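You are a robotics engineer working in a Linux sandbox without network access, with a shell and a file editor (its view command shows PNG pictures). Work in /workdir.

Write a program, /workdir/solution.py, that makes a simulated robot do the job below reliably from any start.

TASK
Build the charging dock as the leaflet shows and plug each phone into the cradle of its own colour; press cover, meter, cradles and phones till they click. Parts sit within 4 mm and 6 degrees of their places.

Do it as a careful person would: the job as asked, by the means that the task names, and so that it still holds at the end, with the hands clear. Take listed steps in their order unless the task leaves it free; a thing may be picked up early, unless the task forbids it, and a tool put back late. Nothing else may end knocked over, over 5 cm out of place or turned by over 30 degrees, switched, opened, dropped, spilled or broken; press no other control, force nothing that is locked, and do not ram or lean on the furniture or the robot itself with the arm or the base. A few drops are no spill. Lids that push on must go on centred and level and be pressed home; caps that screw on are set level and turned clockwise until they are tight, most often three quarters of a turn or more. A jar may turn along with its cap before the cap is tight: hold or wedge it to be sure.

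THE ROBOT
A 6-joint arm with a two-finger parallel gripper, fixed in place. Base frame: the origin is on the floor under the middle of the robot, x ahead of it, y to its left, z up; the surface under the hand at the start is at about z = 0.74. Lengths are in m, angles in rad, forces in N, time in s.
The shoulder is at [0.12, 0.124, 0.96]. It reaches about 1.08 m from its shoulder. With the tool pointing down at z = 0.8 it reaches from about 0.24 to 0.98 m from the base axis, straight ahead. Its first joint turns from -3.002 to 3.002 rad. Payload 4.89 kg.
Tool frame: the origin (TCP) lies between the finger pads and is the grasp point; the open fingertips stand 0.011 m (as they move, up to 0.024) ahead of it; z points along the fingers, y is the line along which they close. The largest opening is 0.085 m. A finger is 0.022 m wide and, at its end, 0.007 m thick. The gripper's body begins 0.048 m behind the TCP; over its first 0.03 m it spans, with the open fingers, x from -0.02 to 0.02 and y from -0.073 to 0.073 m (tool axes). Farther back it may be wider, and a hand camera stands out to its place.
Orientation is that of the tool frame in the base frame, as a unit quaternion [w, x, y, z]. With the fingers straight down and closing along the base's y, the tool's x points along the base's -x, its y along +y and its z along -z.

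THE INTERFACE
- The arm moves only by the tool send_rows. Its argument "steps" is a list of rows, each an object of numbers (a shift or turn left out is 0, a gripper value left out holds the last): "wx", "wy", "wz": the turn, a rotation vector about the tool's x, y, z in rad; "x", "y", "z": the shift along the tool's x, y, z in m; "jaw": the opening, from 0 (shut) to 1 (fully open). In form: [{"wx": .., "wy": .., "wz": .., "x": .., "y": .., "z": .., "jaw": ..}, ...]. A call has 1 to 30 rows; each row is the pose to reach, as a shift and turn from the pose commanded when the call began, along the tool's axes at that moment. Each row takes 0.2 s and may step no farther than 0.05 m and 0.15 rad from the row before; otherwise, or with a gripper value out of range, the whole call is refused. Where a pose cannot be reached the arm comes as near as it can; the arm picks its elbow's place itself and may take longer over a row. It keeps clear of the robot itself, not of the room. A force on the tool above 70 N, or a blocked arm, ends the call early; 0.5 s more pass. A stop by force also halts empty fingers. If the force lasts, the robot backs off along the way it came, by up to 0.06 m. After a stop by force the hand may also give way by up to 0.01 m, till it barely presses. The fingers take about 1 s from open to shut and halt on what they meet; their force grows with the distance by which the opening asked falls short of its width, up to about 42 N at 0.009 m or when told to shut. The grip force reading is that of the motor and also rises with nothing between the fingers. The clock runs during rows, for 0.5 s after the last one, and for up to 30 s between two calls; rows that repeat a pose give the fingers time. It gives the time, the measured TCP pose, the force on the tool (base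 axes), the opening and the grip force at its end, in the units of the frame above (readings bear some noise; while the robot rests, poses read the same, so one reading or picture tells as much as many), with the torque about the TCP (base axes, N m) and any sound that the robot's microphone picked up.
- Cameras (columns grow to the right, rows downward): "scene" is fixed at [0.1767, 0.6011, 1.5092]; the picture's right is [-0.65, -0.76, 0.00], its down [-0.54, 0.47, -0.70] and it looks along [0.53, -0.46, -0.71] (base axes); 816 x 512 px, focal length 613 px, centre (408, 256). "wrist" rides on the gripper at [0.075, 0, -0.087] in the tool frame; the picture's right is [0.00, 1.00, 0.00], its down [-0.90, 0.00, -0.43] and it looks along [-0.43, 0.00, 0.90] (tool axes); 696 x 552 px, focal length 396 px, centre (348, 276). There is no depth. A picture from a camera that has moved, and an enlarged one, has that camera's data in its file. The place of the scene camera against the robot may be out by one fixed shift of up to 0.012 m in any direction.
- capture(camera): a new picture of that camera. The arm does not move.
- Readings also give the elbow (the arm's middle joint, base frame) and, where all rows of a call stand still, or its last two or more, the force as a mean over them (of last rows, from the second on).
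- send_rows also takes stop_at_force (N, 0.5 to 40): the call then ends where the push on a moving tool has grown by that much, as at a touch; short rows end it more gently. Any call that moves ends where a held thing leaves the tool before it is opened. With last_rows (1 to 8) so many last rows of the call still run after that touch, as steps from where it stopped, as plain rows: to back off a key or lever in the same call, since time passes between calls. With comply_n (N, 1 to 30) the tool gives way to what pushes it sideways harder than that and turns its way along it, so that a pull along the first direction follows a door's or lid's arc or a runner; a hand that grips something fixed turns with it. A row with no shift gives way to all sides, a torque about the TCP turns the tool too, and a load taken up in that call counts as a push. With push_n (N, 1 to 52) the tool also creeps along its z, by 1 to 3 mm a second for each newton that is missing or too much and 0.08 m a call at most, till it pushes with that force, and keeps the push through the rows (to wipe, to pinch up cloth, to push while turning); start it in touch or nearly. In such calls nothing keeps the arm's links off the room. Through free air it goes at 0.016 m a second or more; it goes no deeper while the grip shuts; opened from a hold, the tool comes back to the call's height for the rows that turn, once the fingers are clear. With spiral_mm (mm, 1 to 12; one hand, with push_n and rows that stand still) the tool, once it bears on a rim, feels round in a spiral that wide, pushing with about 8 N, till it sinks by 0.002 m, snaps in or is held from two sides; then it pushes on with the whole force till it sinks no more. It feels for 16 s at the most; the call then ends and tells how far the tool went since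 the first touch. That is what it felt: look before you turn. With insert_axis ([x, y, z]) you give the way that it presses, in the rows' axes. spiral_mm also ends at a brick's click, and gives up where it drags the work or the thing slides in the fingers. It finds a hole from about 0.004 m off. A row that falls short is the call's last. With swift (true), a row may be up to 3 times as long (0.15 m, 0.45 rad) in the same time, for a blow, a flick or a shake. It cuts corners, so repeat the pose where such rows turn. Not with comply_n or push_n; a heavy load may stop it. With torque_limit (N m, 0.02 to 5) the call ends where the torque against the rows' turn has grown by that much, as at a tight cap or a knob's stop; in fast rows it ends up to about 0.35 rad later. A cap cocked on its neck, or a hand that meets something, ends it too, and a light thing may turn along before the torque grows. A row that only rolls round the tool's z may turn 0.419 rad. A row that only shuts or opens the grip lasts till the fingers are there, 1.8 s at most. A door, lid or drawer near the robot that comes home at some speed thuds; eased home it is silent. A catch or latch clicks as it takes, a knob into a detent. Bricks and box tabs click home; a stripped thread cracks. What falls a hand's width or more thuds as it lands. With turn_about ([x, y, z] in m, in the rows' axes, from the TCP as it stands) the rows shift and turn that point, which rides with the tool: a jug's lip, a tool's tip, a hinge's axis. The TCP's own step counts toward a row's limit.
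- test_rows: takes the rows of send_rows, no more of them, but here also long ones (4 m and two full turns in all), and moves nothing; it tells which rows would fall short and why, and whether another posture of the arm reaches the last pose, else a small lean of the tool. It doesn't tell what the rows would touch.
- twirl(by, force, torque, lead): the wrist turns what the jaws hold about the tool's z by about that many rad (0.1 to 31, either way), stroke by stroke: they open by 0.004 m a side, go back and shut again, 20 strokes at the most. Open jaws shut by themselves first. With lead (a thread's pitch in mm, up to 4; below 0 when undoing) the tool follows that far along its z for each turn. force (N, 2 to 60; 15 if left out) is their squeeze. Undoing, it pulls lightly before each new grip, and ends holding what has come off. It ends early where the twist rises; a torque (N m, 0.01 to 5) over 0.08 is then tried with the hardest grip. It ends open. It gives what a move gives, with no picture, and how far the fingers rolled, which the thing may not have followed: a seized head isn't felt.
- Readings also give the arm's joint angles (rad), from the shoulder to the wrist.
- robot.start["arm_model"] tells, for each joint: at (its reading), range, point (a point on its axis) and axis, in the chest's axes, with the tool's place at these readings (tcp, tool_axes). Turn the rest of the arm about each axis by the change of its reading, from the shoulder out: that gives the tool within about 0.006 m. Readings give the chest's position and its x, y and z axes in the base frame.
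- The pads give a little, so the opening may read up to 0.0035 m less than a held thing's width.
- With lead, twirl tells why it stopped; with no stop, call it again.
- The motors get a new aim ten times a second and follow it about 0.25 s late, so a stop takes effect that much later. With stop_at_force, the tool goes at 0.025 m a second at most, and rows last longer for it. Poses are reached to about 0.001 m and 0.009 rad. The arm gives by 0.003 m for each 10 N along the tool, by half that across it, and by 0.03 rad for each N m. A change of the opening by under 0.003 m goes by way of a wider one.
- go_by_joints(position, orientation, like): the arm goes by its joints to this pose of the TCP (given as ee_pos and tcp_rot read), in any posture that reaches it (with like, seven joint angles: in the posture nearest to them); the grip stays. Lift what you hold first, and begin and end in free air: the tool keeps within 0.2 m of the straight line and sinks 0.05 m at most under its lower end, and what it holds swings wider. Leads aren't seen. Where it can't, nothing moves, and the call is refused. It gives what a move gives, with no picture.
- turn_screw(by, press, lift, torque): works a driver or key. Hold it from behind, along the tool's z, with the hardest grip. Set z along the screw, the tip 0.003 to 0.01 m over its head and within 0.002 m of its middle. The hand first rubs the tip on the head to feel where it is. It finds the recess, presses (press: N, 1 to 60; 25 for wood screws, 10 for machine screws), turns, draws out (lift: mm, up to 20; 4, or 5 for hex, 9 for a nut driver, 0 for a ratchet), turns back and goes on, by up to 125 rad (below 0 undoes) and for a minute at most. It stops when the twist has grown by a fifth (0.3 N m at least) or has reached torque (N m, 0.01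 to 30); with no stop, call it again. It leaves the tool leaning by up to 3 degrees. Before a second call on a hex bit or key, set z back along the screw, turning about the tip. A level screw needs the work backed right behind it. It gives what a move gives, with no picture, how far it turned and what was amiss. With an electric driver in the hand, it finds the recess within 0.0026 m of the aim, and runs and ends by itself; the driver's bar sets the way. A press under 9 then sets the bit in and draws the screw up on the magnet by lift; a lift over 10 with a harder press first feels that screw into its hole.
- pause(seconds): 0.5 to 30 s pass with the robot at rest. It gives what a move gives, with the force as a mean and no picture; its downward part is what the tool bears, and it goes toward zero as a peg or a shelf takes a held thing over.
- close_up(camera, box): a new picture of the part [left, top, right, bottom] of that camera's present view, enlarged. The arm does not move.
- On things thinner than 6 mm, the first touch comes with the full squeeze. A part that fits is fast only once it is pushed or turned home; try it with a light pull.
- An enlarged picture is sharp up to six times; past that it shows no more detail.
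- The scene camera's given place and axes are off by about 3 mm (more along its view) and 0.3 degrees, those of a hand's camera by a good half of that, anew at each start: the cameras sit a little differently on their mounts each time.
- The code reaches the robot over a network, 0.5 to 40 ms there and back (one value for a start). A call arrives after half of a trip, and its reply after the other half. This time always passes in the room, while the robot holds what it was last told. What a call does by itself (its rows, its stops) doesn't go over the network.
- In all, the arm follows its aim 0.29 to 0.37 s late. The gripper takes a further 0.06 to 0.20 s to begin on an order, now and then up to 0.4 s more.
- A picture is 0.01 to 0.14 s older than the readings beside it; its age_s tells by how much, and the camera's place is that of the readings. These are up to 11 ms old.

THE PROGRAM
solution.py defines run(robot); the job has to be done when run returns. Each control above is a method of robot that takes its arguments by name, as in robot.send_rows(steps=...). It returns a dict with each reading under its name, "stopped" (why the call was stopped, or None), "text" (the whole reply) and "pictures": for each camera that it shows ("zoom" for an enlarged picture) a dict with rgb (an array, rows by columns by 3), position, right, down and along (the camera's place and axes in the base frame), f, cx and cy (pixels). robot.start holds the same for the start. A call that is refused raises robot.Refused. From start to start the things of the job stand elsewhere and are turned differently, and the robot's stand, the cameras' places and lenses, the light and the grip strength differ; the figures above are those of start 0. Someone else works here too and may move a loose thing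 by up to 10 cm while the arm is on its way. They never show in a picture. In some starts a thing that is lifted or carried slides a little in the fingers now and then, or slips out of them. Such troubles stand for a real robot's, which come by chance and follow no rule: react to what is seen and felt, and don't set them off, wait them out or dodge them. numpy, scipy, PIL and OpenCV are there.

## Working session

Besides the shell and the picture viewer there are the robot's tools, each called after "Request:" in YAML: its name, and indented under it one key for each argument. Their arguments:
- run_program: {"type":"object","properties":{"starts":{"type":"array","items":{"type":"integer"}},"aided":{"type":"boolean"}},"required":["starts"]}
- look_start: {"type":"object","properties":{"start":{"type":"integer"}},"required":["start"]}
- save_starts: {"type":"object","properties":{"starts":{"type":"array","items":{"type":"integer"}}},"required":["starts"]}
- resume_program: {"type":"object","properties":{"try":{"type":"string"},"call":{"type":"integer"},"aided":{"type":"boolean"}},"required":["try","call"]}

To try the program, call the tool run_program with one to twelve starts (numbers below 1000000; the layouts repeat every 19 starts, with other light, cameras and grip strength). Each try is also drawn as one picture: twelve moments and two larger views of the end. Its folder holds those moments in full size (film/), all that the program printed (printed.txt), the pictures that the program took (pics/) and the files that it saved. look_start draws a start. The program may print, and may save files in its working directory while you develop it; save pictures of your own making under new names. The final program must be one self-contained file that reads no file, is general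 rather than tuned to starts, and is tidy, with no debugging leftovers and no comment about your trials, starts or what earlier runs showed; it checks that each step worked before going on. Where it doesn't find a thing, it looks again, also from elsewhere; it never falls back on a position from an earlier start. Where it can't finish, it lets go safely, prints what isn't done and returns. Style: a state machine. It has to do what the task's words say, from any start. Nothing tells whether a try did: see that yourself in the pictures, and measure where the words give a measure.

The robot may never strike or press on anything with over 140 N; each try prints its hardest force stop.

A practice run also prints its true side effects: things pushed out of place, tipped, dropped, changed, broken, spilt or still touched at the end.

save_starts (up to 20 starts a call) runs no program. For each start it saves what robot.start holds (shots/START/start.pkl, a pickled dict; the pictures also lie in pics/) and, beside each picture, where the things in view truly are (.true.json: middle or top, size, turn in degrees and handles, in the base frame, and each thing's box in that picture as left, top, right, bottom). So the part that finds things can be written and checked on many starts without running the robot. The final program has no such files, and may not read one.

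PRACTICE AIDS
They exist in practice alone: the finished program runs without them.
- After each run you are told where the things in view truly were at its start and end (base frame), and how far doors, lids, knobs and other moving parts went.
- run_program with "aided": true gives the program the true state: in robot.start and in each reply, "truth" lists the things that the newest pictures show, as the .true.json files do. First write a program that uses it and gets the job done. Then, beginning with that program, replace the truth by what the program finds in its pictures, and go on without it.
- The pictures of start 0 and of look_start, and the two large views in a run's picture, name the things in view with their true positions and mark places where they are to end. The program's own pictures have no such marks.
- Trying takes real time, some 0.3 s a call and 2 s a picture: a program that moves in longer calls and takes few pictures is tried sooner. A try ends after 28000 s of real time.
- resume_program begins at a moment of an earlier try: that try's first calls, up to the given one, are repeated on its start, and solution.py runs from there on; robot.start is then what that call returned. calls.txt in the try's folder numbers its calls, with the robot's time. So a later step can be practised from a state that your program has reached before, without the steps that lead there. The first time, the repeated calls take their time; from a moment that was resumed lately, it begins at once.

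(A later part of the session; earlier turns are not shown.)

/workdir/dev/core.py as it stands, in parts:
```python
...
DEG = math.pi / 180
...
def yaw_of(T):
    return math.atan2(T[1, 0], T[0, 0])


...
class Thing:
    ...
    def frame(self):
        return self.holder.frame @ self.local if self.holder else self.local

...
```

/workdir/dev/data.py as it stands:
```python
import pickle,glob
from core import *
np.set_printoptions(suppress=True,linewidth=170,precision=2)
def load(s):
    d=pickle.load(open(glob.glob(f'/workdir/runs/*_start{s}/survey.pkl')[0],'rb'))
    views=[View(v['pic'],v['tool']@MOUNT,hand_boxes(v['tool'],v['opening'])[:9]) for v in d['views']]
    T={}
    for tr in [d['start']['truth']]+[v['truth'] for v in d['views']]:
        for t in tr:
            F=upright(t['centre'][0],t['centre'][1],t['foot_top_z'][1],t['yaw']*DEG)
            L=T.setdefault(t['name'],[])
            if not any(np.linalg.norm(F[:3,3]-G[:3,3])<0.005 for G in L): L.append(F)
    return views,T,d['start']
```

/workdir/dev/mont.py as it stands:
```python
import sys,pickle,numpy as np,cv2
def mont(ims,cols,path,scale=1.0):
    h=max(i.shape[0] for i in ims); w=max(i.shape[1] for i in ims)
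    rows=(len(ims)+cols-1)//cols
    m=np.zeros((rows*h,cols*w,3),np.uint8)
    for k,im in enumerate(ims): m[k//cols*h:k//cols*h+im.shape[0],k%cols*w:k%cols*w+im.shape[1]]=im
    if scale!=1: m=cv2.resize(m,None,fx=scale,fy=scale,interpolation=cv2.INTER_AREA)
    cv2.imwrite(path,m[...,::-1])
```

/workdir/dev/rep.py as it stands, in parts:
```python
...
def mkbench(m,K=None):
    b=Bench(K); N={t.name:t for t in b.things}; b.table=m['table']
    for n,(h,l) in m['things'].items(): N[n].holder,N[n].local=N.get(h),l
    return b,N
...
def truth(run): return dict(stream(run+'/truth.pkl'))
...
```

```bash
cd /workdir/dev; cat src/50_bench.py
```

```text
# ---------------------------------------------------------------- the bench

HOVER = 52 * MM
TABLE_SLACK = (0.004, 0.004, 0.002, 0.005, 0.005, 0.07)
SLOT_SLACK = (0.003, 0.0015, 0.001, 0.008, 0.03, 0.015)
DOCK_SLACK = (0.0015, 0.0015, 0.0003, 0.002, 0.001, 0.01)


@dataclass(eq=False)
class Thing:
    """A thing on the bench.  Its pose is kept in the frame of what holds it, if anything does."""
    name: str
    kind: Kind
    colour: str = None
    base: "Thing" = None
    seat: np.ndarray = None
    holder: "Thing" = None
    local: np.ndarray = None

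    @property
    def known(self):
        return self.holder.known if self.holder else self.local is not None

    @property
    def frame(self):
        return self.holder.frame @ self.local if self.holder else self.local

    def put(self, frame, holder=None):
        self.holder, self.local = holder, inverse(holder.frame) @ frame if holder else frame


@dataclass
class Grip:
    """A way to hold a part: its pose in the tool's frame and its width between the fingers.

    A hand that has to lean sideways holds the part askew, which is only good for moving it aside.
    """
    hold: np.ndarray
    width: float
    askew: bool

    @property
    def opening(self):
        return min(FULL_OPENING, self.width + 0.013)

    def tool_for(self, frame):
        return frame @ inverse(self.hold)


def grips(kind, rolls):
    """The ways to hold a part from above, each with its cost."""
    middle = pose((0, 0, -kind.grip_depth / 2))
    for quarter in range(4):
        length, width = kind.size[quarter % 2], kind.size[1 - quarter % 2]
        if width > FULL_OPENING - 0.010:
            continue
        reach, room = fingertip(width), max(0, length / 2 - 0.015)
        awkward = 3 if width < 0.01 else 0.2 * (width > length > 0.01) + 0.3 * (kind is PHONE and quarter > 0)
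        for pitch, shift in itertools.product(np.arange(-5, 5) * 0.13, np.unique(np.linspace(-room, room, 5))):
            tool = hand_pose((0, 0, 0), quarter * math.pi / 2, pitch)
            along = np.cross(tool[:3, 1], UP)
            x, y, _ = apply(tool, (0, 0, reach - kind.grip_depth / 2)) + shift * along
            tool[:3, 3] = -x, -y, reach * math.cos(pitch) + 0.011 * abs(math.sin(pitch)) - kind.grip_depth
            for roll in rolls:
                cost = awkward + max(-2 * pitch, 4 * pitch) + 30 * abs(shift) + (roll != 0) + 250 * width * abs(roll)
                rolled = middle @ pose(turn=roll * along) @ inverse(middle) @ tool
                yield cost, Grip(inverse(rolled), width, roll != 0)


@lru_cache
def hand_points(opening):
    boxes = hand_boxes(np.eye(4), opening)
    return np.vstack([box.surface(0.004 if k % 4 < 2 and k < 8 else 0.011) for k, box in enumerate(boxes)])


class Bench:
    """What is known of the things on the bench, and the ways around them."""

    def __init__(self, kinematics):
        self.kinematics = kinematics
        self.table = TABLE_Z
        self.board, self.dock = Thing("leaflet", BOARD), Thing("dock", DOCK)
        self.phone_rack, self.divider_rack = Thing("phone rack", PHONE_RACK), Thing("divider rack", DIVIDER_RACK)
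        module = Thing("power module", MODULE, None, self.dock, mm(MODULE_X, 0, 18))
        cover = Thing("cover", COVER, None, module, mm(MODULE_X, 0, 28))
        meter = Thing("meter", METER, None, cover, mm(MODULE_X, 0, 36.5))
        cradles = [Thing(f"{colour} cradle", CRADLE, colour, self.dock, mm(x, 0, 22))
                   for colour, x in zip(COLOURS, BAY_X)]
        self.dividers = [Thing(f"divider {k + 1}", DIVIDER, None, self.dock, mm(x, 0, 66), self.divider_rack, slot)
                         for k, (x, slot) in enumerate(zip(SLOT_X, DIVIDER_SLOTS))]
        self.phones = [Thing(f"{cradle.colour} phone", PHONE, cradle.colour, cradle, cradle.seat + mm(0, 0, 128),
                             self.phone_rack, slot) for cradle, slot in zip(cradles, PHONE_SLOTS)]
        self.parts = [module, cover, meter, *cradles, *self.dividers, *self.phones]
        self.things = [self.board, self.phone_rack, self.divider_rack, self.dock, *self.parts]

    def contents(self, holder):
        return [part for part in self.parts if part.holder is holder]

    def boxes(self, *without):
        return [thing.kind.box(thing.frame) for thing in self.things if thing.known and thing not in without]

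    def place_of(self, part):
        """Where a part belongs, in line with what it goes onto."""
        place = pose(part.seat)
        if part.base.holder is self.dock:
            place = upright(*part.base.local[:2, 3], part.seat[2], math.atan(math.tan(yaw_of(part.base.local))))
        return self.dock.frame @ place

    # finding things

    def measure(self, thing, views, guess, slack, blinds=()):
        """Fits a thing, with all that it holds, to the pictures; gives the fit and its merit (0 to 1)."""
        inside = self.contents(thing)
        blinds = [*blinds, *self.boxes(thing, *inside), *(part.kind.box(guess @ part.local) for part in inside)]
        edges = thing.kind.edges
        if thing is self.dock:
            for part in inside:
                edges = edges.joined(part.kind.edges, part.local)
        judge = partial(likeness, views, thing.kind, thing.colour, blinds=blinds)
        fit = fit_edges(views, edges, guess, slack, blinds, judge)
        return fit, fit.support * judge(fit.frame[None])[0]

    def find(self, thing, views, guesses, holder=None):
        """Takes the best of the guesses for a thing's pose; True if the pictures bear it out."""
        tries = [self.measure(thing, views, guess, SLOT_SLACK if holder else TABLE_SLACK) for guess in guesses]
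        fit, merit = max(tries, key=lambda outcome: outcome[1], default=(None, 0))
        if merit > thing.kind.least_merit:
            flipped = thing.kind.symmetric and thing.known and fit.frame[:3, 0] @ thing.frame[:3, 0] < 0
            thing.put(fit.frame @ HALF_TURN if flipped else fit.frame, holder)
        return merit > thing.kind.least_merit

    def search(self, thing, views, level):
        """Looks all over the pictures for a thing that stands at that level; True if they show it."""
        kind, others = thing.kind, self.boxes(thing, *self.contents(thing))
        rest = pose((0, 0, level + kind.height))
        guesses = [guess for view in views for guess in sightings(view, kind, thing.colour, rest, others)
                   if all(box.distance(guess[:3, 3] - UP * kind.height / 2) > 0 for box in others)]
        guesses = np.reshape(guesses, (-1, 4, 4))
        order = np.argsort(-likeness(views, kind, thing.colour, guesses, others)) if len(guesses) else []
        return self.find(thing, views, guesses[order[:6]])

    def sort_phones(self, views):
        """Tells by the colours which phone stands in which slot of the rack, and which way round."""
        phones = self.contents(self.phone_rack)
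        slots = np.array([phone.frame @ flip for phone in phones for flip in (np.eye(4), HALF_TURN)])
        blinds = [PHONE.box(phone.frame, -MM) for phone in phones]
        merits = np.array([likeness(views, PHONE, phone.colour, slots, blinds).reshape(-1, 2) for phone in phones])
        for k, slot in zip(*linear_sum_assignment(merits.max(2), maximize=True)):
            phones[k].put(slots[2 * slot + merits[k, slot].argmax()], self.phone_rack)

    def update(self, thing, views):
        """Finds a thing where it was, or else on the table; True if the pictures show it."""
        if thing.holder is self.phone_rack:
            self.sort_phones(views)
        found = (thing.known and self.find(thing, views, [thing.frame], thing.holder)
                 or not thing.holder and self.search(thing, views, self.table))
        if found and thing is self.phone_rack and self.contents(thing):
            self.sort_phones(views)
        return found

    def recover(self, part, views):
        """Finds a part that may have fallen: also in its seat, or on top of the dock."""
        if self.find(part, views, [self.place_of(part)], self.dock):
            part.put(self.place_of(part), self.dock)
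            return True
        return self.update(part, views) or not part.holder and self.search(part, views, self.dock.frame[2, 3])

    def take_stock(self, views):
        for thing in self.things:
            if not thing.holder:
                self.update(thing, views)

    # keeping clear

    def clearance(self, tools, points, boxes, enough):
        """The least gap between the boxes or the table and the arm, whose hand and load are given as points."""
        least = enough
        for tool in tools:
            hand, links = apply(tool, points), self.kinematics.links(tool)
            least = min(least, hand[:, 2].min() - self.table)
            for box in boxes:
                least = min(least, box.distance(links).min() - 0.052)
                if box.distance(tool[:3, 3]) < 0.22 + least:
                    least = min(least, box.distance(hand).min())
            if least < 0:
                break
        return least

    def drawn_in(self, tool, height):
        """The pose raised to a height, and brought as much nearer as the arm needs there."""
        tool = shifted(tool, UP * (height - tool[2, 3]))
        inward = unit((self.kinematics.origin - tool[:3, 3]) * (1, 1, 0))
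        for _ in range(25):
            if self.kinematics.solve(tool)[1] > 0.25:
                break
            tool = shifted(tool, 0.01 * inward)
        return tool

    def route(self, start, goal, points, boxes):
        """The corners of the lowest way up, across and down that keeps clear of the boxes, or None."""
        ends = self.clearance([start, goal], points, boxes, 0.012)
        for margin in (0.012, 0.004):
            for height in max(start[2, 3], goal[2, 3]) + np.arange(0, 0.4, 0.02):
                corners = [start, self.drawn_in(start, height), self.drawn_in(goal, height), goal]
                up, across, down = (self.kinematics.line(a, b, 0.012, 0.08) for a, b in itertools.pairwise(corners))
                steep = min(ends, margin) - 0.002
                if (all(self.kinematics.reaches(tool, 0.1) for tool in up + across + down)
                        and self.clearance(across, points, boxes, margin) >= margin
                        and self.clearance(up + down, points, boxes, steep) >= steep):
                    return [b for a, b in itertools.pairwise(corners) if not np.allclose(a, b, atol=1e-4)] or [goal]
        return None

    def with_load(self, part, grip):
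        """The points of the hand with a part in it."""
        return np.vstack([hand_points(grip.width), part.kind.box(grip.hold).surface(0.008)])

    def choose_grip(self, part):
        """The handiest grip to pick the part up, carry it and set it in, and its turn in its place; or None."""
        boxes, place = self.boxes(part), self.place_of(part)
        flips = [np.eye(4), HALF_TURN] if part.kind.symmetric else [np.eye(4)]
        rolls = [0] if part.holder else np.arange(-3, 4) * 0.13
        options = []
        for (cost, grip), flip in itertools.product(grips(part.kind, rolls), flips):
            pick, put = grip.tool_for(part.frame), grip.tool_for(part.frame if grip.askew else place @ flip)
            tools = pick, shifted(pick, UP * HOVER), put, shifted(put, UP * (part.kind.sink + part.kind.hover))
            if all(map(self.kinematics.reaches, tools)):
                turns = sum(self.kinematics.solve(tool)[2] ** 2 for tool in (pick, put))
                options.append((cost + 0.05 * turns, grip, flip, tools))
        best, least = None, math.inf
        for cost, grip, flip, (pick, lifted, put, hover) in sorted(options, key=lambda option: option[0]):
            if cost >= least:
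                break
            gap = self.clearance([pick, shifted(pick, UP * HOVER / 2), lifted], hand_points(grip.opening), boxes, 0.007)
            cost += 250 * (0.007 - gap)
            if (gap > 0.001 and cost < least
                    and self.clearance([shifted(put, UP * 0.003)], hand_points(grip.width + 0.006), boxes, 0.001) > 0
                    and self.route(lifted, hover, self.with_load(part, grip), boxes)):
                best, least = (grip, flip), cost
        return best

    def free_spots(self, part):
        """Poses in which a part can be set down, best first: its slot in the rack, or room between the things."""
        if part.holder not in (None, self.dock):
            return [part.frame @ pose((shift * MM, 0, 0)) for shift in (0, 1.5, -1.5, 3, -3)]
        places = [thing.frame[:2, 3] for thing in self.things if thing.known and thing is not self.board]
        spots = np.vstack([np.linspace(a, b, 6)[1:-1] for a, b in itertools.combinations(places, 2)])
        spots = np.column_stack([spots, np.full(len(spots), self.table + part.kind.height)])
        room = np.min([box.distance(spots) for box in self.boxes(part)], axis=0) - part.kind.size[:2].max() / 2
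        order = np.argsort(0.05 * np.linalg.norm(spots - part.frame[:3, 3], axis=1) - np.minimum(room, 0.05))
        return [upright(*spots[k], yaw_of(part.frame)) for k in order[:20] if room[k] > 0.01]

    def pokes(self, part):
        """Poses, best first, in which the shut fingertips rest on a part that sits in the dock.

        The cover is pressed at one end; a cradle with a phone in it too, with the hand leaning outward.
        """
        crowded = any(other.base is part and other.holder is self.dock for other in self.phones)
        ends = (1, -1) if crowded or part.kind is COVER else (0,)
        options = []
        for end, quarter, lean in itertools.product(ends, range(4), (0.45, 0.55, 0.7) if crowded else (0,)):
            edge = part.frame @ pose((0, end * part.kind.size[1] / 2, 0), (-end * lean, 0, 0))
            outward = end * ((0.011 if quarter % 2 else 0.007) - (0.004 if crowded else 0.007))
            tool = edge @ hand_pose((0, outward, fingertip(0)), quarter * math.pi / 2)
            poses = [tool @ pose((0, 0, -back)) for back in (0.002, 0.03, 0.06)]
            if all(map(self.kinematics.reaches, poses)):
                gap = self.clearance(poses, hand_points(0), self.boxes(part), 0.002)
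                options.append((abs(self.kinematics.solve(tool)[2]) + 10 * lean - 3000 * gap, tool, gap))
        return [tool for _, tool, gap in sorted(options, key=lambda option: option[0]) if gap > 0]
```

```bash
cd /workdir/dev; cat src/60_job.py
```

```text
# ---------------------------------------------------------------- the job

class State(Enum):
    SURVEY = auto()
    CALIBRATE = auto()
    CHOOSE = auto()
    LOCATE = auto()
    SEARCH = auto()
    GRASP = auto()
    PARK = auto()
    CARRY = auto()
    ALIGN = auto()
    AIM = auto()
    INSERT = auto()
    PRESS = auto()
    RELEASE = auto()
    CHECK = auto()
    MEND = auto()
    FINISH = auto()
    DONE = auto()


# Where the camera looks (x, y) and from how far, with the hand's yaw and pitch; one list for each round.
SURVEY_ROUNDS = (
    [((x, y), 0.555, 0, 0.28) for x, y in ((0.5, -0.45), (0.58, -0.22), (0.58, 0.01), (0.58, 0.24), (0.51, 0.46))],
    [((0.85 * math.cos(b), 0.85 * math.sin(b)), 0.5, b, 0.1) for b in (1.0, 0.6, 0.2, -0.2, -0.6, -1.0)],
    [((0.7 * math.cos(b), 0.7 * math.sin(b)), 0.45, b + 1.4, 0.2) for b in (-0.8, -0.4, 0, 0.4, 0.8)])

# How often a state may be entered for one part.
PATIENCE = {State.SURVEY: 3, State.LOCATE: 15, State.SEARCH: 8, State.PARK: 4, State.CARRY: 10, State.ALIGN: 15}

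# Where a part's foot is dipped toward its seat, in steps of its play; it is measured anew before each group.
DIPS = ([(0, 0), (0, 0), (1, 0), (-1, 0)],
        [(0, 0), (0, 1), (0, -1), (2, 0), (-2, 0)],
        [(1, 1), (-1, -1), (1, -1), (-1, 1), (0, 2), (0, -2)])
GAP = 3 * MM
LIGHT_SQUEEZES = (4, 6)


class Job:
    """The state machine.  Each state is a method that returns the next state."""

    def __init__(self, robot):
        self.arm = Arm(robot)
        self.bench = Bench(self.arm.kinematics)
        self.doubts, self.views, self.dips = [], [], []
        self.visits = Counter()
        self.part = self.grip = self.sought = self.last_seen = None
        self.flip = np.eye(4)
        self.trim = np.zeros(2)
        self.weight = self.snaps = 0
        self.holding = self.calibrated = False

    def run(self):
        state = State.SURVEY
        while state is not State.DONE:
            self.visits[state] += 1
            if self.visits[state] > PATIENCE.get(state, math.inf):
                state = State.FINISH
            state = getattr(self, state.name.lower())()

    @property
    def done(self):
        return self.bench.contents(self.bench.dock)

    # moving and looking

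    def shape(self, opening):
        if self.holding:
            return self.bench.with_load(self.part, self.grip), self.bench.boxes(self.part)
        return hand_points(round(opening, 3)), self.bench.boxes()

    def go(self, goal, opening=None):
        """Moves to a pose around all that is known; True if the hand got there."""
        corners = self.bench.route(self.arm.aim, goal, *self.shape(max(opening or 0, self.arm.opening)))
        return corners is not None and self.arm.move(*corners, opening=opening)

    def rise(self, height, **options):
        return self.arm.move(shifted(self.arm.aim, UP * height), **options)

    def picture(self, points=None):
        view = self.arm.look(None if points is None else self.arm.window(points))
        if self.holding:
            view.blinds.append(self.part.kind.box(self.held(), 3 * MM))
        return view

    def views_of(self, spot, distance, yaw, pitch, points=None):
        """A picture of a spot on the table, from as near to the wanted side as the arm gets (none or one)."""
        for flatter, farther in itertools.product((0, 0.15, 0.3, 0.45, 0.6), (1, 1.2, 1.4)):
            tool = hand_pose((0, 0, 0), yaw, pitch - flatter)
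            gaze = apply(tool @ MOUNT, np.array([0, -0.12, 1]) * distance * farther)
            tool = shifted(tool, (*spot[:2], self.bench.table) - gaze)
            free = self.bench.clearance([tool], *self.shape(FULL_OPENING), 0.03) >= 0.03
            if free and self.arm.kinematics.reaches(tool) and self.go(tool, None if self.holding else FULL_OPENING):
                return [self.picture(points)]
        return []

    def confirm_dock(self, view):
        """Corrects the dock's place from a close picture; False if it isn't there."""
        dock = self.bench.dock
        fit, merit = self.bench.measure(dock, [view], dock.frame, DOCK_SLACK)
        if merit > 0.45:
            dock.put(fit.frame)
        return merit > 0.45

    def look_for(self, thing, last_seen=None):
        self.sought, self.last_seen = thing, thing.frame if last_seen is None else last_seen
        return State.SEARCH

    # the part in the hand

    def held(self):
        return self.arm.tool @ self.grip.hold

    def tool_over(self, height):
        """The tool's pose that has the held part so high above its place."""
        return self.grip.tool_for(self.bench.place_of(self.part) @ pose((*self.trim, height)) @ self.flip)

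    def foot(self):
        """Where the held part's foot is, counted from its seat."""
        foot = pose((0, 0, -self.part.kind.height))
        return (inverse(self.bench.place_of(self.part) @ foot) @ self.held() @ foot)[:3, 3]

    def still_holding(self):
        self.holding = abs(self.arm.opening - self.grip.width - MM) < 5 * MM
        return self.holding

    def lost(self):
        """The part has left the fingers.  If it had only been lifted, it is likely back where it stood."""
        if math.dist(self.held()[:2, 3], self.part.frame[:2, 3]) < 0.02:
            return State.LOCATE
        return self.look_for(self.part, self.held())

    def lower(self, heights):
        """Steps the part down, yielding to the walls of its seat; gives the next state once it clicks or bears."""
        arm, kind = self.arm, self.part.kind
        lever = np.linalg.norm(apply(self.grip.hold, (0, 0, -kind.height)))
        give = 0.7 * (0.15 * MM + 0.03 * lever ** 2)
        for height in heights:
            arm.move(self.tool_over(height), rest=2)
            push, left = arm.force[2] - self.weight, self.foot()[2]
            if arm.sounds["snap"] > self.snaps:
                return State.RELEASE
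            if not self.still_holding():
                return self.lost()
            if push > 5 and left > kind.sink / 2 + 1.5 * MM:
                return State.AIM
            if push > (18 if kind.clicks or left > 2 * MM else 5):
                return State.RELEASE if left < 2 * MM else State.ALIGN
            side = (arm.force @ self.bench.dock.frame[:3, :3])[:2]
            self.trim = self.trim + give * (side - np.clip(side, -0.5, 0.5))
        return None

    def let_go(self, margin):
        self.arm.set_opening(min(FULL_OPENING, self.grip.width + margin))
        self.holding = False
        self.rise(HOVER, stride=0.02)

    def set_down(self):
        """Stands the held part on a free spot, feeling for it; True if it is out of the hand."""
        for spot in self.bench.free_spots(self.part):
            tool = self.grip.tool_for(spot)
            above = shifted(tool, UP * HOVER)
            if self.arm.kinematics.reaches(above) and self.go(above):
                self.arm.move(shifted(tool, -UP * 3 * MM), stop_at_force=4)
                if self.arm.tool[2, 3] - tool[2, 3] < 7 * MM:
                    self.let_go(0.013)
                    self.part.put(spot, self.part.holder if self.part.holder is not self.bench.dock else None)
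                    return True
                self.arm.move(above)
            if not self.still_holding():
                return True
        return False

    def clicks_missing(self):
        return sum(part.kind.clicks for part in self.done) - self.arm.sounds["snap"] + self.arm.sounds["pop"]

    def poke(self, part):
        """Presses on a part with the shut fingertips, till it clicks or is firm."""
        arm = self.arm
        for tool in self.bench.pokes(part):
            ready, near = (tool @ pose((0, 0, -back)) for back in (0.06, 0.005))
            if self.go(ready, 0):
                snaps = arm.sounds["snap"]
                if arm.move(near, stop_at_force=5):
                    for depth in np.arange(-1, 10, 1.5) * MM:
                        arm.move(tool @ pose((0, 0, depth)))
                        if arm.sounds["snap"] > snaps or np.linalg.norm(arm.force) > 10:
                            break
                arm.move(ready, stride=0.02)
                return

    # the states

    def survey(self):
        """Looks over the whole table, and from other sides while something is missing."""
        self.views = []
        for stations in SURVEY_ROUNDS:
            self.views += [view for station in stations for view in self.views_of(*station)]
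            if self.arm.white is None:
                self.arm.white = white_of(self.views)
            for view in self.views:
                view.white = self.arm.white
            self.bench.take_stock(self.views)
            if all(thing.known for thing in self.bench.things):
                break
        if not self.bench.dock.known:
            return State.SURVEY
        return State.CHOOSE if self.calibrated else State.CALIBRATE

    def calibrate(self):
        """Finds how the camera sits on the hand, from views of the dock from all sides."""
        dock = self.bench.dock
        corners = DOCK.box(dock.frame, 0.01).surface(1)
        views = [view for yaw, pitch in ((2.3, 0), (1.4, 0.1), (0.5, 0.35), (-0.4, -0.1), (-1.6, 0.2))
                 for view in self.views_of(dock.frame[:3, 3], 0.31, yaw, pitch, corners)]
        slack = (0.003,) * 3 + (0.02,) * 3
        fit = fit_edges(views, DOCK.edges, dock.frame, slack, self.bench.boxes(dock), mount_slack=0.003)
        if len(views) < 3 or fit.support < 0.6:
            return State.SURVEY
        self.arm.mount = self.arm.mount @ fit.mount
        for view in self.views:
            view.camera = view.camera @ fit.mount
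        self.bench.table = fit.frame[2, 3] - DOCK.height
        self.bench.take_stock(self.views)
        dock.put(fit.frame)
        self.calibrated = True
        return State.CHOOSE

    def choose(self):
        """Takes the leaflet's next part."""
        if self.holding:
            return State.CARRY
        part = next((part for part in self.bench.parts if part not in self.done), None)
        if part is not self.part:
            self.part, self.visits = part, Counter()
        if part is None:
            return State.FINISH
        return State.LOCATE if part.known else State.SURVEY

    def locate(self):
        """Goes over the part and measures it from close by."""
        part, bench = self.part, self.bench
        choice = bench.choose_grip(part)
        if choice is None:
            return self.look_for(part)
        self.grip, self.flip = choice
        if not self.go(shifted(self.grip.tool_for(part.frame), UP * HOVER), self.grip.opening):
            return self.look_for(part)
        views, expected = [self.picture()], part.frame
        guesses = [expected, expected @ HALF_TURN] if part.kind is PHONE else [expected]
        fit, merit = max((bench.measure(part, views, guess, SLOT_SLACK if part.holder else TABLE_SLACK)
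                          for guess in guesses), key=lambda outcome: outcome[1])
        if merit < part.kind.least_merit and not (self.sought is part and fit.support > 0.45):
            return self.look_for(part)
        part.put(fit.frame, part.holder)
        change = twist(inverse(expected) @ fit.frame)
        return State.GRASP if np.linalg.norm(change * (1, 1, 1, 0.05, 0.05, 0.05)) < 8 * MM else State.LOCATE

    def search(self):
        """Looks from several sides around the place where a thing was last seen, and then everywhere."""
        thing, bench, spot = self.sought, self.bench, self.last_seen[:3, 3]
        seek, views = bench.update if thing is bench.dock else bench.recover, []
        for side in (0, 1.0, -1.0):
            views += self.views_of(spot, 0.42, math.atan2(spot[1], spot[0]) + side, 0.2)
            if len(views) > bool(thing.holder) and seek(thing, views):
                return State.MEND if thing.holder is bench.dock else State.CHOOSE
        if not thing.holder:
            thing.put(None)
        return State.SURVEY

    def grasp(self):
        """Lowers the fingers around the part, shuts them and lifts it."""
        arm, part = self.arm, self.part
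        tool = self.grip.tool_for(part.frame)
        arm.move(shifted(tool, UP * (part.kind.grip_depth + 6 * MM)))
        if arm.move(tool, stop_at_force=7):
            arm.set_opening(0)
            if self.still_holding():
                self.grip.hold = inverse(arm.tool) @ part.frame
                self.trim = np.zeros(2)
                self.visits[State.AIM] = 0
                self.rise(HOVER, stride=0.015)
                if not self.still_holding():
                    return self.lost()
                return State.PARK if self.grip.askew else State.CARRY
            arm.set_opening(self.grip.opening)
        arm.move(shifted(tool, UP * HOVER))
        return State.LOCATE if self.visits[State.GRASP] % 3 else State.SURVEY

    def park(self):
        """Sets the part down to grip it afresh."""
        return State.LOCATE if self.set_down() else State.CARRY

    def carry(self):
        """Brings the part over its place."""
        arrived = self.go(self.tool_over(self.part.kind.sink + self.part.kind.hover))
        if not self.still_holding():
            return self.lost()
        return State.ALIGN if arrived else State.PARK

    def align(self):
        """Measures where the dock stands now and how the part sits in the fingers."""
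        arm, part = self.arm, self.part
        arm.move(self.tool_over(part.kind.sink + part.kind.hover), stride=0.015)
        if not self.confirm_dock(self.picture()) and self.sought is not self.bench.dock:
            return self.look_for(self.bench.dock)
        window = arm.window(part.kind.box(self.held(), 0.012).surface(1))
        upper = arm.look(window)
        arm.move(self.tool_over(part.kind.sink + part.kind.hover - 20 * MM))
        if not self.still_holding():
            return self.lost()
        view = arm.look(window)
        view.layers.append(upper.rgb)
        closing = np.abs(self.grip.hold[1, :3])
        slack = np.concatenate([0.003 - 0.002 * closing, 0.015 + 0.045 * closing])
        fit, _ = max((self.bench.measure(part, [view], self.held(), slack * wider) for wider in (1, 3)),
                     key=lambda outcome: outcome[1])
        if fit.support > 0.4:
            self.grip.hold = inverse(arm.tool) @ fit.frame
        group = self.visits[State.AIM] // 4
        if group >= len(DIPS):
            return State.PARK
        self.dips = list(DIPS[group])
        return State.AIM

    def aim(self):
        """Lines the part's foot up just above its seat."""
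        arm, kind = self.arm, self.part.kind
        if not self.dips:
            return State.ALIGN
        wanted = self.trim = kind.play * np.array(self.dips.pop(0))
        for _ in range(3):
            arm.move(self.tool_over(kind.sink + GAP), stride=0.02, rest=2)
            miss = self.foot()[:2] - wanted
            self.trim = self.trim - 0.7 * miss
            if np.linalg.norm(miss) < MM:
                break
        self.weight, self.snaps = arm.force[2], arm.sounds["snap"]
        return State.INSERT if self.still_holding() else self.lost()

    def insert(self):
        """Feels the part into its seat, till just short of the floor."""
        return self.lower(np.arange(self.part.kind.sink - 3.5 * MM, 2 * MM, -4 * MM)) or State.PRESS

    def press(self):
        """Presses the part home.

        The jerk of a latch against a firm grip can unlatch the part underneath, so there a light grip comes first.
        """
        heights = iter(np.arange(1, -20, -1.5) * MM)
        for squeeze in LIGHT_SQUEEZES if self.part.base.kind.clicks else ():
            self.arm.ease_grip(self.grip.width, squeeze)
            if self.lower(itertools.islice(heights, 4)) is State.RELEASE:
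                return State.RELEASE
            self.arm.set_opening(0)
        return self.lower(heights) or State.ALIGN

    def release(self):
        self.let_go(0.007 if self.part.kind is CRADLE else 0.013)
        return State.CHECK

    def check(self):
        """Looks whether the part sits in its place."""
        part, bench = self.part, self.bench
        view, place = self.picture(), bench.place_of(part) @ self.flip
        part.put(place)
        self.confirm_dock(view)
        place = bench.place_of(part) @ self.flip
        fit, merit = bench.measure(part, [view], place, SLOT_SLACK)
        if fit.support < 0.4:
            return self.look_for(part)
        exact = merit > 0.8 and part.kind.height < 0.05 and math.dist(fit.frame[:3, 3], place[:3, 3]) < 1.5 * MM
        part.put(fit.frame if exact else place, bench.dock)
        return State.MEND

    def mend(self):
        """Presses home with the fingertips whatever has not clicked, or has come loose again."""
        part = self.part
        suspects = [part.base, part] if self.arm.sounds["pop"] else [part, part.base]
        for suspect in dict.fromkeys(suspects + self.done[::-1]):
            if suspect.kind.clicks and self.clicks_missing() > 0:
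                self.poke(suspect)
        if self.clicks_missing() > 0:
            self.doubts.append(f"no click was heard for the {part.name}")
        self.arm.sounds = Counter(snap=sum(part.kind.clicks for part in self.done))
        return State.CHOOSE

    def finish(self):
        """Empties the hand, takes it clear and tells what is left."""
        if self.holding:
            self.set_down()
        self.rise(0.08)
        left = [part.name for part in self.bench.parts if part not in self.done]
        print("Not done: " + ", ".join(left) if left else "The dock is built and the phones are plugged in.")
        for doubt in self.doubts:
            print("Unsure: " + doubt)
        return State.DONE


def run(robot):
    Job(robot).run()
```

```bash
cd /workdir; ls runs | tail -15; ls runs/023_start71 | head -40; ls runs/023_start71/pics | head -30; head -40 runs/023_start71/log.txt; cat dev/rep.py; cat dev/dbg.py
```

```text
022_start60
022_start61
022_start62
022_start63
022_start64
023_start65
023_start66
023_start67
023_start68
023_start69
023_start70
023_start71
023_start72
023_start73
023_start74
calls.txt
film
film.png
log.txt
m001_LOCATE_powermodule.jpg
m002_ALIGN_dock.jpg
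m003_ALIGN_powermodule.jpg
m004_ALIGN_powermodule.jpg
m005_CHECK_dock.jpg
m006_CHECK_powermodule.jpg
m007_LOCATE_cover.jpg
m008_ALIGN_dock.jpg
m009_ALIGN_cover.jpg
m010_ALIGN_cover.jpg
m011_CHECK_dock.jpg
m012_CHECK_cover.jpg
m013_LOCATE_meter.jpg
m014_ALIGN_dock.jpg
m015_ALIGN_meter.jpg
m016_ALIGN_meter.jpg
m017_CHECK_dock.jpg
m018_CHECK_meter.jpg
m019_LOCATE_purplecradle.jpg
m020_ALIGN_dock.jpg
m021_ALIGN_purplecradle.jpg
m022_ALIGN_purplecradle.jpg
m023_CHECK_dock.jpg
m024_CHECK_purplecradle.jpg
m025_LOCATE_bluecradle.jpg
m026_ALIGN_dock.jpg
m027_ALIGN_bluecradle.jpg
m028_ALIGN_bluecradle.jpg
m029_CHECK_dock.jpg
m030_CHECK_bluecradle.jpg
m031_LOCATE_greencradle.jpg
m032_ALIGN_dock.jpg
m033_ALIGN_greencradle.jpg
m034_ALIGN_greencradle.jpg
m035_CHECK_dock.jpg
m036_CHECK_greencradle.jpg
000_scene.json
000_scene.png
000_wrist.json
000_wrist.png
003_wrist.json
003_wrist.png
005_wrist.json
005_wrist.png
007_wrist.json
007_wrist.png
010_wrist.json
010_wrist.png
012_wrist.json
012_wrist.png
015_zoom.json
015_zoom.png
017_zoom.json
017_zoom.png
020_zoom.json
020_zoom.png
022_zoom.json
022_zoom.png
025_zoom.json
025_zoom.png
028_wrist.json
028_wrist.png
036_wrist.json
036_wrist.png
037_zoom.json
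037_zoom.png
[0 t=0] SURVEY 
  cpu 27
[10 t=14] CALIBRATE 
  calib 5 [-0.5 0.4 2.7 -2.3 -1. 0.4] 0.99 [ 640.4 195.1 763.8 1. -0. -1570.1]
[20 t=57] LOCATE power module
  fit m001 d= power module [ 0.8 -0.1 -1. -0.4 0. -0.2] merit 0.98 sup 0.99 seen 0.67
  grip w 40 yaw -71 roll 0.00 pitch 0.00 at [482.1 201.9 767.8]
[22 t=65] GRASP 
  grip 40.3 F 36.1 [-0.1 -0.2 0.1]
[26 t=70] CARRY 
[27 t=74] ALIGN 
  fit m002 d= dock [-0.1 -0.5 0.1 -0.1 0.1 0.3] merit 0.83 sup 1.00 seen 0.48
  fit m003 d= power module [ 0.2 0.1 0.4 5.8 -1.3 -2. ] merit 0.82 sup 0.87 seen 0.67
  fit m004 d= power module [ 0.2 0.1 0.4 5.8 -1.8 -2.1] merit 0.82 sup 0.87 seen 0.67
[32 t=76] AIM 
  cmd [ 0. 0. 13.] is [ 0.5 -0.1 13.3] [-1 4 0] F [-0.1 0.1 -1.1]
[33 t=77] INSERT 
  cmd [-0.3 0.1 6.5] is [0.3 0.2 7.7] [-1 4 0] F [ 0.2 0.1 -1.1]
  cmd [-0.3 0.1 2.5] is [-0.1 -0.2 3.2] [-1 2 0] F [ 1.3 -0.1 -0.6]
[35 t=80] PRESS 
  cmd [-0.2 0.1 1. ] is [-0.3 -0.2 1.6] [-1 4 0] F [ 0.5 -0.1 -0.7]
  cmd [-0.2 0.1 -0.5] is [-0.2 -0.1 0.6] [-1 2 0] F [ 0.4 -0.2 0. ]
  cmd [-0.2 0.1 -2. ] is [-0.2 0. 0.4] [3 0 0] F [-0.5 -1. 4.4]
[40 t=86] CHECK 
  fit m005 d= dock [ 0.2 0.1 -0. 0.1 -0.1 -0.3] merit 0.83 sup 0.99 seen 0.45
  fit m006 d= power module [-0.4 -0.1 0.4 1.3 -1. 0.3] merit 0.99 sup 1.00 seen 0.59
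[41 t=86] LOCATE cover
  fit m007 d= cover [ 0.2 -0.8 -0.3 0.9 0.1 0.1] merit 0.95 sup 0.97 seen 0.75
  grip w 48 yaw 32 roll -0.00 pitch -0.00 at [763.6 -2.9 769.9]
[43 t=89] GRASP 
  grip 47.7 F 36.4 [-0.1 0.1 0.3]
[47 t=95] CARRY 
[48 t=97] ALIGN 
  fit m008 d= dock [-0. -0. 0.1 -0. 0.1 0.4] merit 0.84 sup 1.00 seen 0.45
  fit m009 d= cover [ 0.7 0.3 -0.4 3.9 -0.8 -6.1] merit 0.75 sup 0.97 seen 0.72
  fit m010 d= cover [ 0.7 0.3 -0.4 4.2 -1.2 -6.4] merit 0.76 sup 0.98 seen 0.72
[53 t=99] AIM 
  cmd [-0. 0. 21.] is [ 0.5 -0.9 20.7] [ 6 1 -3] F [-0.2 -0. -0.5]
  cmd [-0.3 0.7 21. ] is [-0.4 -0.4 20.8] [ 6 1 -3] F [-0.1 -0.5 -0.5]
[55 t=102] INSERT 
import pickle,glob,os
from core import *
np.set_printoptions(suppress=True,linewidth=170,precision=1)
def stream(f):
    if not os.path.exists(f): return
    with open(f,'rb') as h:
        while 1:
            try: yield pickle.load(h)
            except EOFError: return
def mkbox(p): return Box(p[0],-p[1],p[1])
@lru_cache
def picmap(run):
    calls=[int(l.split()[0]) for l in open(run+'/calls.txt') if 'capture' in l or 'close_up' in l]
    pics=sorted(glob.glob(run+'/pics/*.png'),key=lambda p:int(os.path.basename(p).split('_')[0]))[2:]
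    return dict(zip(calls[::-1],pics[::-1]))
def img(run,n): return cv2.imread(picmap(run)[n])[...,::-1]
def mkview(run,d):
    v=View(dict(rgb=img(run,d['nums'][0]),f=d['focal'],cx=d['centre'][0]+.5,cy=d['centre'][1]+.5),d['camera'],[mkbox(b) for b in d['blinds']],d['white'])
    v.layers+=[img(run,n).astype(np.float32) for n in d['nums'][1:]]
    return v
def mkbench(m,K=None):
    b=Bench(K); N={t.name:t for t in b.things}; b.table=m['table']
    for n,(h,l) in m['things'].items(): N[n].holder,N[n].local=N.get(h),l
    return b,N
def measures(pat,sel):
    for run in sorted(glob.glob(f'/workdir/runs/{pat}')):
        for m in stream(run+'/measures.pkl'):
            if sel(m): m['run']=run; yield m
def truth(run): return dict(stream(run+'/truth.pkl'))
def draw(view,edges,frame,bl=()):
    im=np.clip(view.rgb,0,255).astype(np.uint8).copy()
    for u in view.outline(edges,frame,bl)[1]: cv2.circle(im,(int(u[0]*16),int(u[1]*16)),14,(255,0,255),-1,cv2.LINE_AA,4)
    return im

import pickle,time as _time,os,builtins,copy
def dprint(*a):
    with open('log.txt','a') as f: builtins.print(*[' '.join(str(x).split()) if not isinstance(x,str) else x for x in a],file=f)
np.set_printoptions(suppress=True,linewidth=170,precision=1)
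STD={'stopped','time','ee_pos','tcp_rot','wrist_force','torque','grip_width','gripper_force','joint angles','elbow',"joints allow a turn about the tool's z of",'chest position','chest axes','text','pictures','truth','mean force'}
_read=Arm.read
G={'t':0,'n':0,'pic':0,'job':None,'state':'','nums':{}}
def _rd(s,o):
    _read(s,o); s.reply=o; G['t']=o['time']; G['n']+=1
    ex=[l[:150] for l in o['text'].split('\n') if l.split(':')[0] not in STD]
    if o['stopped']: ex.append('STOPPED '+str(o['stopped'])[:150])
    if ex: dprint('  >>',G['n']-1,ex)
Arm.read=_rd
def tw(T): return twist(T)*1000
def draw(view,edges,frame,bl,name):
    im=np.clip(view.rgb,0,255).astype(np.uint8).copy()
    for u in view.outline(edges,frame,bl)[1]: cv2.circle(im,(int(u[0]*16),int(u[1]*16)),14,(255,0,255),-1,cv2.LINE_AA,4)
    cv2.imwrite(name,im[...,::-1],[cv2.IMWRITE_JPEG_QUALITY,85])
_look=Arm.look
def _lk(s,window=None):
    G['n']+=1; v=_look(s,window); G['nums'][id(v.rgb)]=G['n']-1; return v
Arm.look=_lk
_fit=fit_edges
def fit_edges(views,edges,guess,slack,blinds,*a,mount_slack=0.0):
    f=_fit(views,edges,guess,slack,blinds,*a,mount_slack=mount_slack); G['last']=(edges,blinds)
    if mount_slack: dprint('  calib',len(views),tw(f.mount),'%.2f'%f.support,tw(f.frame))
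    return f
def plain(b): return {t.name:(t.holder.name if t.holder else None,t.local) for t in b.things}
def boxp(b): return (b.frame,b.half)
def viewp(v): return dict(nums=[G['nums'].get(id(l)) for l in v.layers],focal=v.focal,centre=v.centre,camera=v.camera,white=v.white,blinds=[boxp(b) for b in v.blinds])
_measure=Bench.measure
def _ms(s,thing,views,guess,slack,blinds=()):
    f,m=_measure(s,thing,views,guess,slack,blinds)
    if G['state'] not in('SURVEY','CALIBRATE','SEARCH'):
        G['pic']+=1; name='m%03d_%s_%s'%(G['pic'],G['state'],thing.name.replace(' ',''))
        dprint('  fit %s d='%name[:4],thing.name,tw(inverse(guess)@f.frame),'merit %.2f sup %.2f seen %.2f'%(m,f.support,f.seen))
        draw(views[0],G['last'][0],f.frame,G['last'][1],name+'.jpg')
        with open('measures.pkl','ab') as o: pickle.dump(dict(name=name,thing=thing.name,things=plain(s),table=s.table,views=[viewp(v) for v in views],guess=guess,slack=np.array(slack),fit=f.frame,tool=G['job'].arm.tool),o)
    return f,m
Bench.measure=_ms
_search=Bench.search
def _se(s,thing,views,level):
    r=_search(s,thing,views,level)
    if not r or G['state']=='SEARCH':
        dprint('  search',thing.name,r,thing.frame[:3,3]*1000 if r else '')
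        with open('searches.pkl','ab') as o: pickle.dump(dict(n=G['n'],thing=thing.name,things=plain(s),table=s.table,views=[viewp(v) for v in views]),o)
    return r
Bench.search=_se
_send=Arm.send
def _sd(s,poses,opening=None,**k):
    r=_send(s,poses,opening,**k); j=G['job']
    if G['state'] in('AIM','INSERT','PRESS') and j.holding and opening is None:
        foot=pose((0,0,-j.part.kind.height)); P=j.bench.place_of(j.part)
        e=tw(inverse(P@foot)@s.tool@j.grip.hold@foot@inverse(j.flip)); c=tw(inverse(P@foot)@s.aim@j.grip.hold@foot)
        dprint('  cmd',c[:3],'is',e[:3],e[3:].round().astype(int),'F',s.force@P[:3,:3])
    if G['state'] in('MEND','PARK'): dprint('  at',s.tool[:3,3]*1000,s.force)
    if G['state'] in('GRASP','PRESS') and opening is not None: dprint('  asked %.1f'%(opening*1000)) if opening else 0
    if G['state'] in('GRASP','PRESS') and opening is not None: dprint('  grip %.1f F %.1f'%(s.opening*1000,s.reply['gripper_force']),s.force)
    return r
Arm.send=_sd
def _wrap(st):
    name=st.name.lower(); f=getattr(Job,name)
    def g(s):
        G['state']=st.name; G['job']=s
        if st.name not in('CHOOSE','RELEASE') and not(st.name=='MEND' and s.clicks_missing()<=0): dprint('[%d t=%.0f] %s %s'%(G['n']-1,G['t'],st.name,s.part.name if s.part and st.name=='LOCATE' else ''))
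        if st.name in('LOCATE','SEARCH','CARRY'):
            g_=s.grip
            pickle.dump(dict(state=st.name,things=plain(s.bench),table=s.bench.table,mount=s.arm.mount,white=s.arm.white,off=s.arm.camera_offsets,sounds=dict(s.arm.sounds),aim=s.arm.aim,done=[p.name for p in s.done],part=s.part.name,sought=s.sought and s.sought.name,holding=s.holding,flip=s.flip,grip=g_ and dict(vars(g_)),start={k:s.arm.robot.start[k] for k in('arm_model','chest position')}),open('state%d.pkl'%(G['n']-1),'wb'))
        t0=_time.process_time(); r=f(s); t0=_time.process_time()-t0
        if t0>8: dprint('  cpu %.0f'%t0)
        if st.name=='LOCATE' and s.grip and s.part.known: y,l=split_turn(s.grip.tool_for(s.part.frame)); dprint('  grip w %.0f yaw %.0f roll %.2f pitch %.2f at'%(s.grip.width*1000,y/DEG,l[0],l[1]),s.part.frame[:3,3]*1000)
        return r
    setattr(Job,name,g)
for _s in State:
    if _s.name!='DONE': _wrap(_s)
class _Spy:
    def __init__(s,r): s._r=r; s.start=r.start; s.Refused=r.Refused; s.seen={}
    def __getattr__(s,k):
        f=getattr(s._r,k)
        def g(**a):
            try: o=f(**a)
            except s.Refused as e: dprint('  REFUSED',str(e)[:200]); raise
            if o.get('truth'):
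                with open('truth.pkl','ab') as h: pickle.dump((G['n']-(k!='send_rows'),o['truth']),h)
            return o
        return g
_recover=Bench.recover
def _rc(s,part,views):
    with open('recover.pkl','ab') as o: pickle.dump(dict(n=G['n'],thing=part.name,things=plain(s),table=s.table,views=[viewp(v) for v in views]),o)
    r=_recover(s,part,views); dprint('  recover',part.name,r,part.holder and part.holder.name,part.frame[:3,3]*1000 if r else ''); return r
Bench.recover=_rc
def run(robot): Job(_Spy(robot)).run()
```

```bash
cd /workdir; cat dev/t_plan.py
```

```text
from data import *
from mont import mont
import sys,time
for s in map(int,sys.argv[1:]):
    views,T,st=load(s); w=white_of(views)
    for v in views: v.white=w
    K=Kinematics(st); b=Bench(K); t0=time.time()
    b.take_stock(views)
    line=f'{s} ({time.time()-t0:.0f}s) missing {[t.name for t in b.things if not t.known]} board {b.board.frame[:2,3]} {yaw_of(b.board.frame)/DEG:.1f}' if b.board.known else f'{s} no board'
    for t in b.things:
        n={'dock':'dock base','cover':'module cover','meter':'current meter'}.get(t.name,t.name.replace('phone','mended phone'))
        if n in T and t.known:
            e=np.linalg.norm((t.frame-T[n][0])[:3,3])*1000; a=wrap(yaw_of(t.frame)-yaw_of(T[n][0])); a=math.asin(math.sin(a)) if t.kind.symmetric else a
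            if e>6 or abs(a)>.05: line+=f' BAD {t.name} {e:.0f} {a/DEG:.0f}'
    pickle.dump(b,open(f'/tmp/bench{s}.pkl','wb'))
    t0=time.time()
    for p in b.parts:
        if not p.known: continue
        r=b.choose_grip(p)
        if r is None: line+=f'\n    {p.name}: NO GRIP at {p.frame[:2,3]} yaw {yaw_of(p.frame)/DEG:.0f}'; p.put(b.place_of(p),b.dock); continue
        g,flip=r; place=b.place_of(p)@flip; tool=g.tool_for(p.frame); yaw,lean=split_turn(tool)
        c=apply(inverse(g.hold),(0,0,fingertip(g.width)-p.kind.grip_depth/2))
        if abs(lean).max()>.01 or np.hypot(*c[:2])>.001 or g.width<.01: line+=f'\n    {p.name}: w {g.width*1000:.0f} yaw {yaw/DEG:.0f} lean {lean[:2]} shift {c[:2]*1000}'
        p.put(place,b.dock)
    print(line,f'\n    plan {time.time()-t0:.0f}s',flush=True)
    line=''
    for stage in range(5):
        for p in b.phones[stage+1:]: p.put(np.eye(4)@pose((0,0,-1)),b.phone_rack)
        for p in b.phones[:stage+1]: p.put(b.place_of(p),b.dock)
        line+=f' {len(b.pokes(b.phones[stage].base))}/{len(b.pokes(b.phones[stage]))}'
    print('    pokes',line,'cover',len(b.pokes(b.parts[1])),'meter',len(b.pokes(b.parts[2])),flush=True)
```

```bash
cd /workdir/dev; cat data.py; ls -la ../runs/023_start71/*.pkl | head; cat > t71.py <<'E'
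from rep import *
import json,sys
run='/workdir/runs/023_start71'
st=sorted(glob.glob(run+'/state*.pkl'),key=lambda p:int(p.split('state')[-1][:-4]))
m=pickle.load(open(st[0],'rb'))
b,N=mkbench(m)
print(b.divider_rack.frame[:3,3]*1000,yaw_of(b.divider_rack.frame)/DEG)
T=truth(run)
k=sorted(T)[0]
for n in sorted(T)[:8]:
    tr=T[n]
    print(n,type(tr),str(tr)[:100])
ims=[]
for f in sorted(glob.glob(run+'/pics/0*_wrist.png'))[1:6]:
    j=json.load(open(f[:-4]+'.json')); rgb=cv2.imread(f)[...,::-1]
    j['rgb']=rgb
    print(f,list(j))
E
python t71.py
```

```text
import pickle,glob
from core import *
np.set_printoptions(suppress=True,linewidth=170,precision=2)
def load(s):
    d=pickle.load(open(glob.glob(f'/workdir/runs/*_start{s}/survey.pkl')[0],'rb'))
    views=[View(v['pic'],v['tool']@MOUNT,hand_boxes(v['tool'],v['opening'])[:9]) for v in d['views']]
    T={}
    for tr in [d['start']['truth']]+[v['truth'] for v in d['views']]:
        for t in tr:
            F=upright(t['centre'][0],t['centre'][1],t['foot_top_z'][1],t['yaw']*DEG)
            L=T.setdefault(t['name'],[])
            if not any(np.linalg.norm(F[:3,3]-G[:3,3])<0.005 for G in L): L.append(F)
    return views,T,d['start']
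-rw-r--r-- 1 agent agent 649173 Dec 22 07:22 ../runs/023_start71/measures.pkl
-rw-r--r-- 1 agent agent 148683 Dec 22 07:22 ../runs/023_start71/recover.pkl
-rw-r--r-- 1 agent agent   6556 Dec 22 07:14 ../runs/023_start71/searches.pkl
-rw-r--r-- 1 agent agent   8448 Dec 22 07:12 ../runs/023_start71/state103.pkl
-rw-r--r-- 1 agent agent   8548 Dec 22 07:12 ../runs/023_start71/state109.pkl
-rw-r--r-- 1 agent agent   8841 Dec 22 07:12 ../runs/023_start71/state123.pkl
-rw-r--r-- 1 agent agent   8941 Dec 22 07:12 ../runs/023_start71/state129.pkl
-rw-r--r-- 1 agent agent   9234 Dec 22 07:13 ../runs/023_start71/state144.pkl
-rw-r--r-- 1 agent agent   9334 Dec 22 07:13 ../runs/023_start71/state150.pkl
-rw-r--r-- 1 agent agent   9627 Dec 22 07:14 ../runs/023_start71/state164.pkl
[ 604.4 -127.5  764.5] -1.3321454457401292
1 <class 'list'> [{'name': 'dock base', 'centre': [0.64, 0.195, 0.753], 'size': [0.305, 0.116, 0.022], 'yaw': -90.0, 
2 <class 'list'> [{'name': 'dock base', 'centre': [0.64, 0.195, 0.753], 'size': [0.305, 0.116, 0.022], 'yaw': -90.0, 
3 <class 'list'> [{'name': 'dock base', 'centre': [0.64, 0.195, 0.753], 'size': [0.305, 0.116, 0.022], 'yaw': -90.0, 
4 <class 'list'> [{'name': 'dock base', 'centre': [0.64, 0.195, 0.753], 'size': [0.305, 0.116, 0.022], 'yaw': -90.0, 
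5 <class 'list'> [{'name': 'dock base', 'centre': [0.64, 0.195, 0.753], 'size': [0.305, 0.116, 0.022], 'yaw': -90.0, 
6 <class 'list'> [{'name': 'dock base', 'centre': [0.64, 0.195, 0.753], 'size': [0.305, 0.116, 0.022], 'yaw': -90.0, 
7 <class 'list'> [{'name': 'dock base', 'centre': [0.64, 0.195, 0.753], 'size': [0.305, 0.116, 0.022], 'yaw': -90.0, 
8 <class 'list'> [{'name': 'dock base', 'centre': [0.64, 0.195, 0.753], 'size': [0.305, 0.116, 0.022], 'yaw': -90.0, 
/workdir/runs/023_start71/pics/003_wrist.png ['position', 'right', 'down', 'along', 'f', 'cx', 'cy', 'age_s', 'rgb']
/workdir/runs/023_start71/pics/005_wrist.png ['position', 'right', 'down', 'along', 'f', 'cx', 'cy', 'age_s', 'rgb']
/workdir/runs/023_start71/pics/007_wrist.png ['position', 'right', 'down', 'along', 'f', 'cx', 'cy', 'age_s', 'rgb']
/workdir/runs/023_start71/pics/010_wrist.png ['position', 'right', 'down', 'along', 'f', 'cx', 'cy', 'age_s', 'rgb']
/workdir/runs/023_start71/pics/012_wrist.png ['position', 'right', 'down', 'along', 'f', 'cx', 'cy', 'age_s', 'rgb']
```

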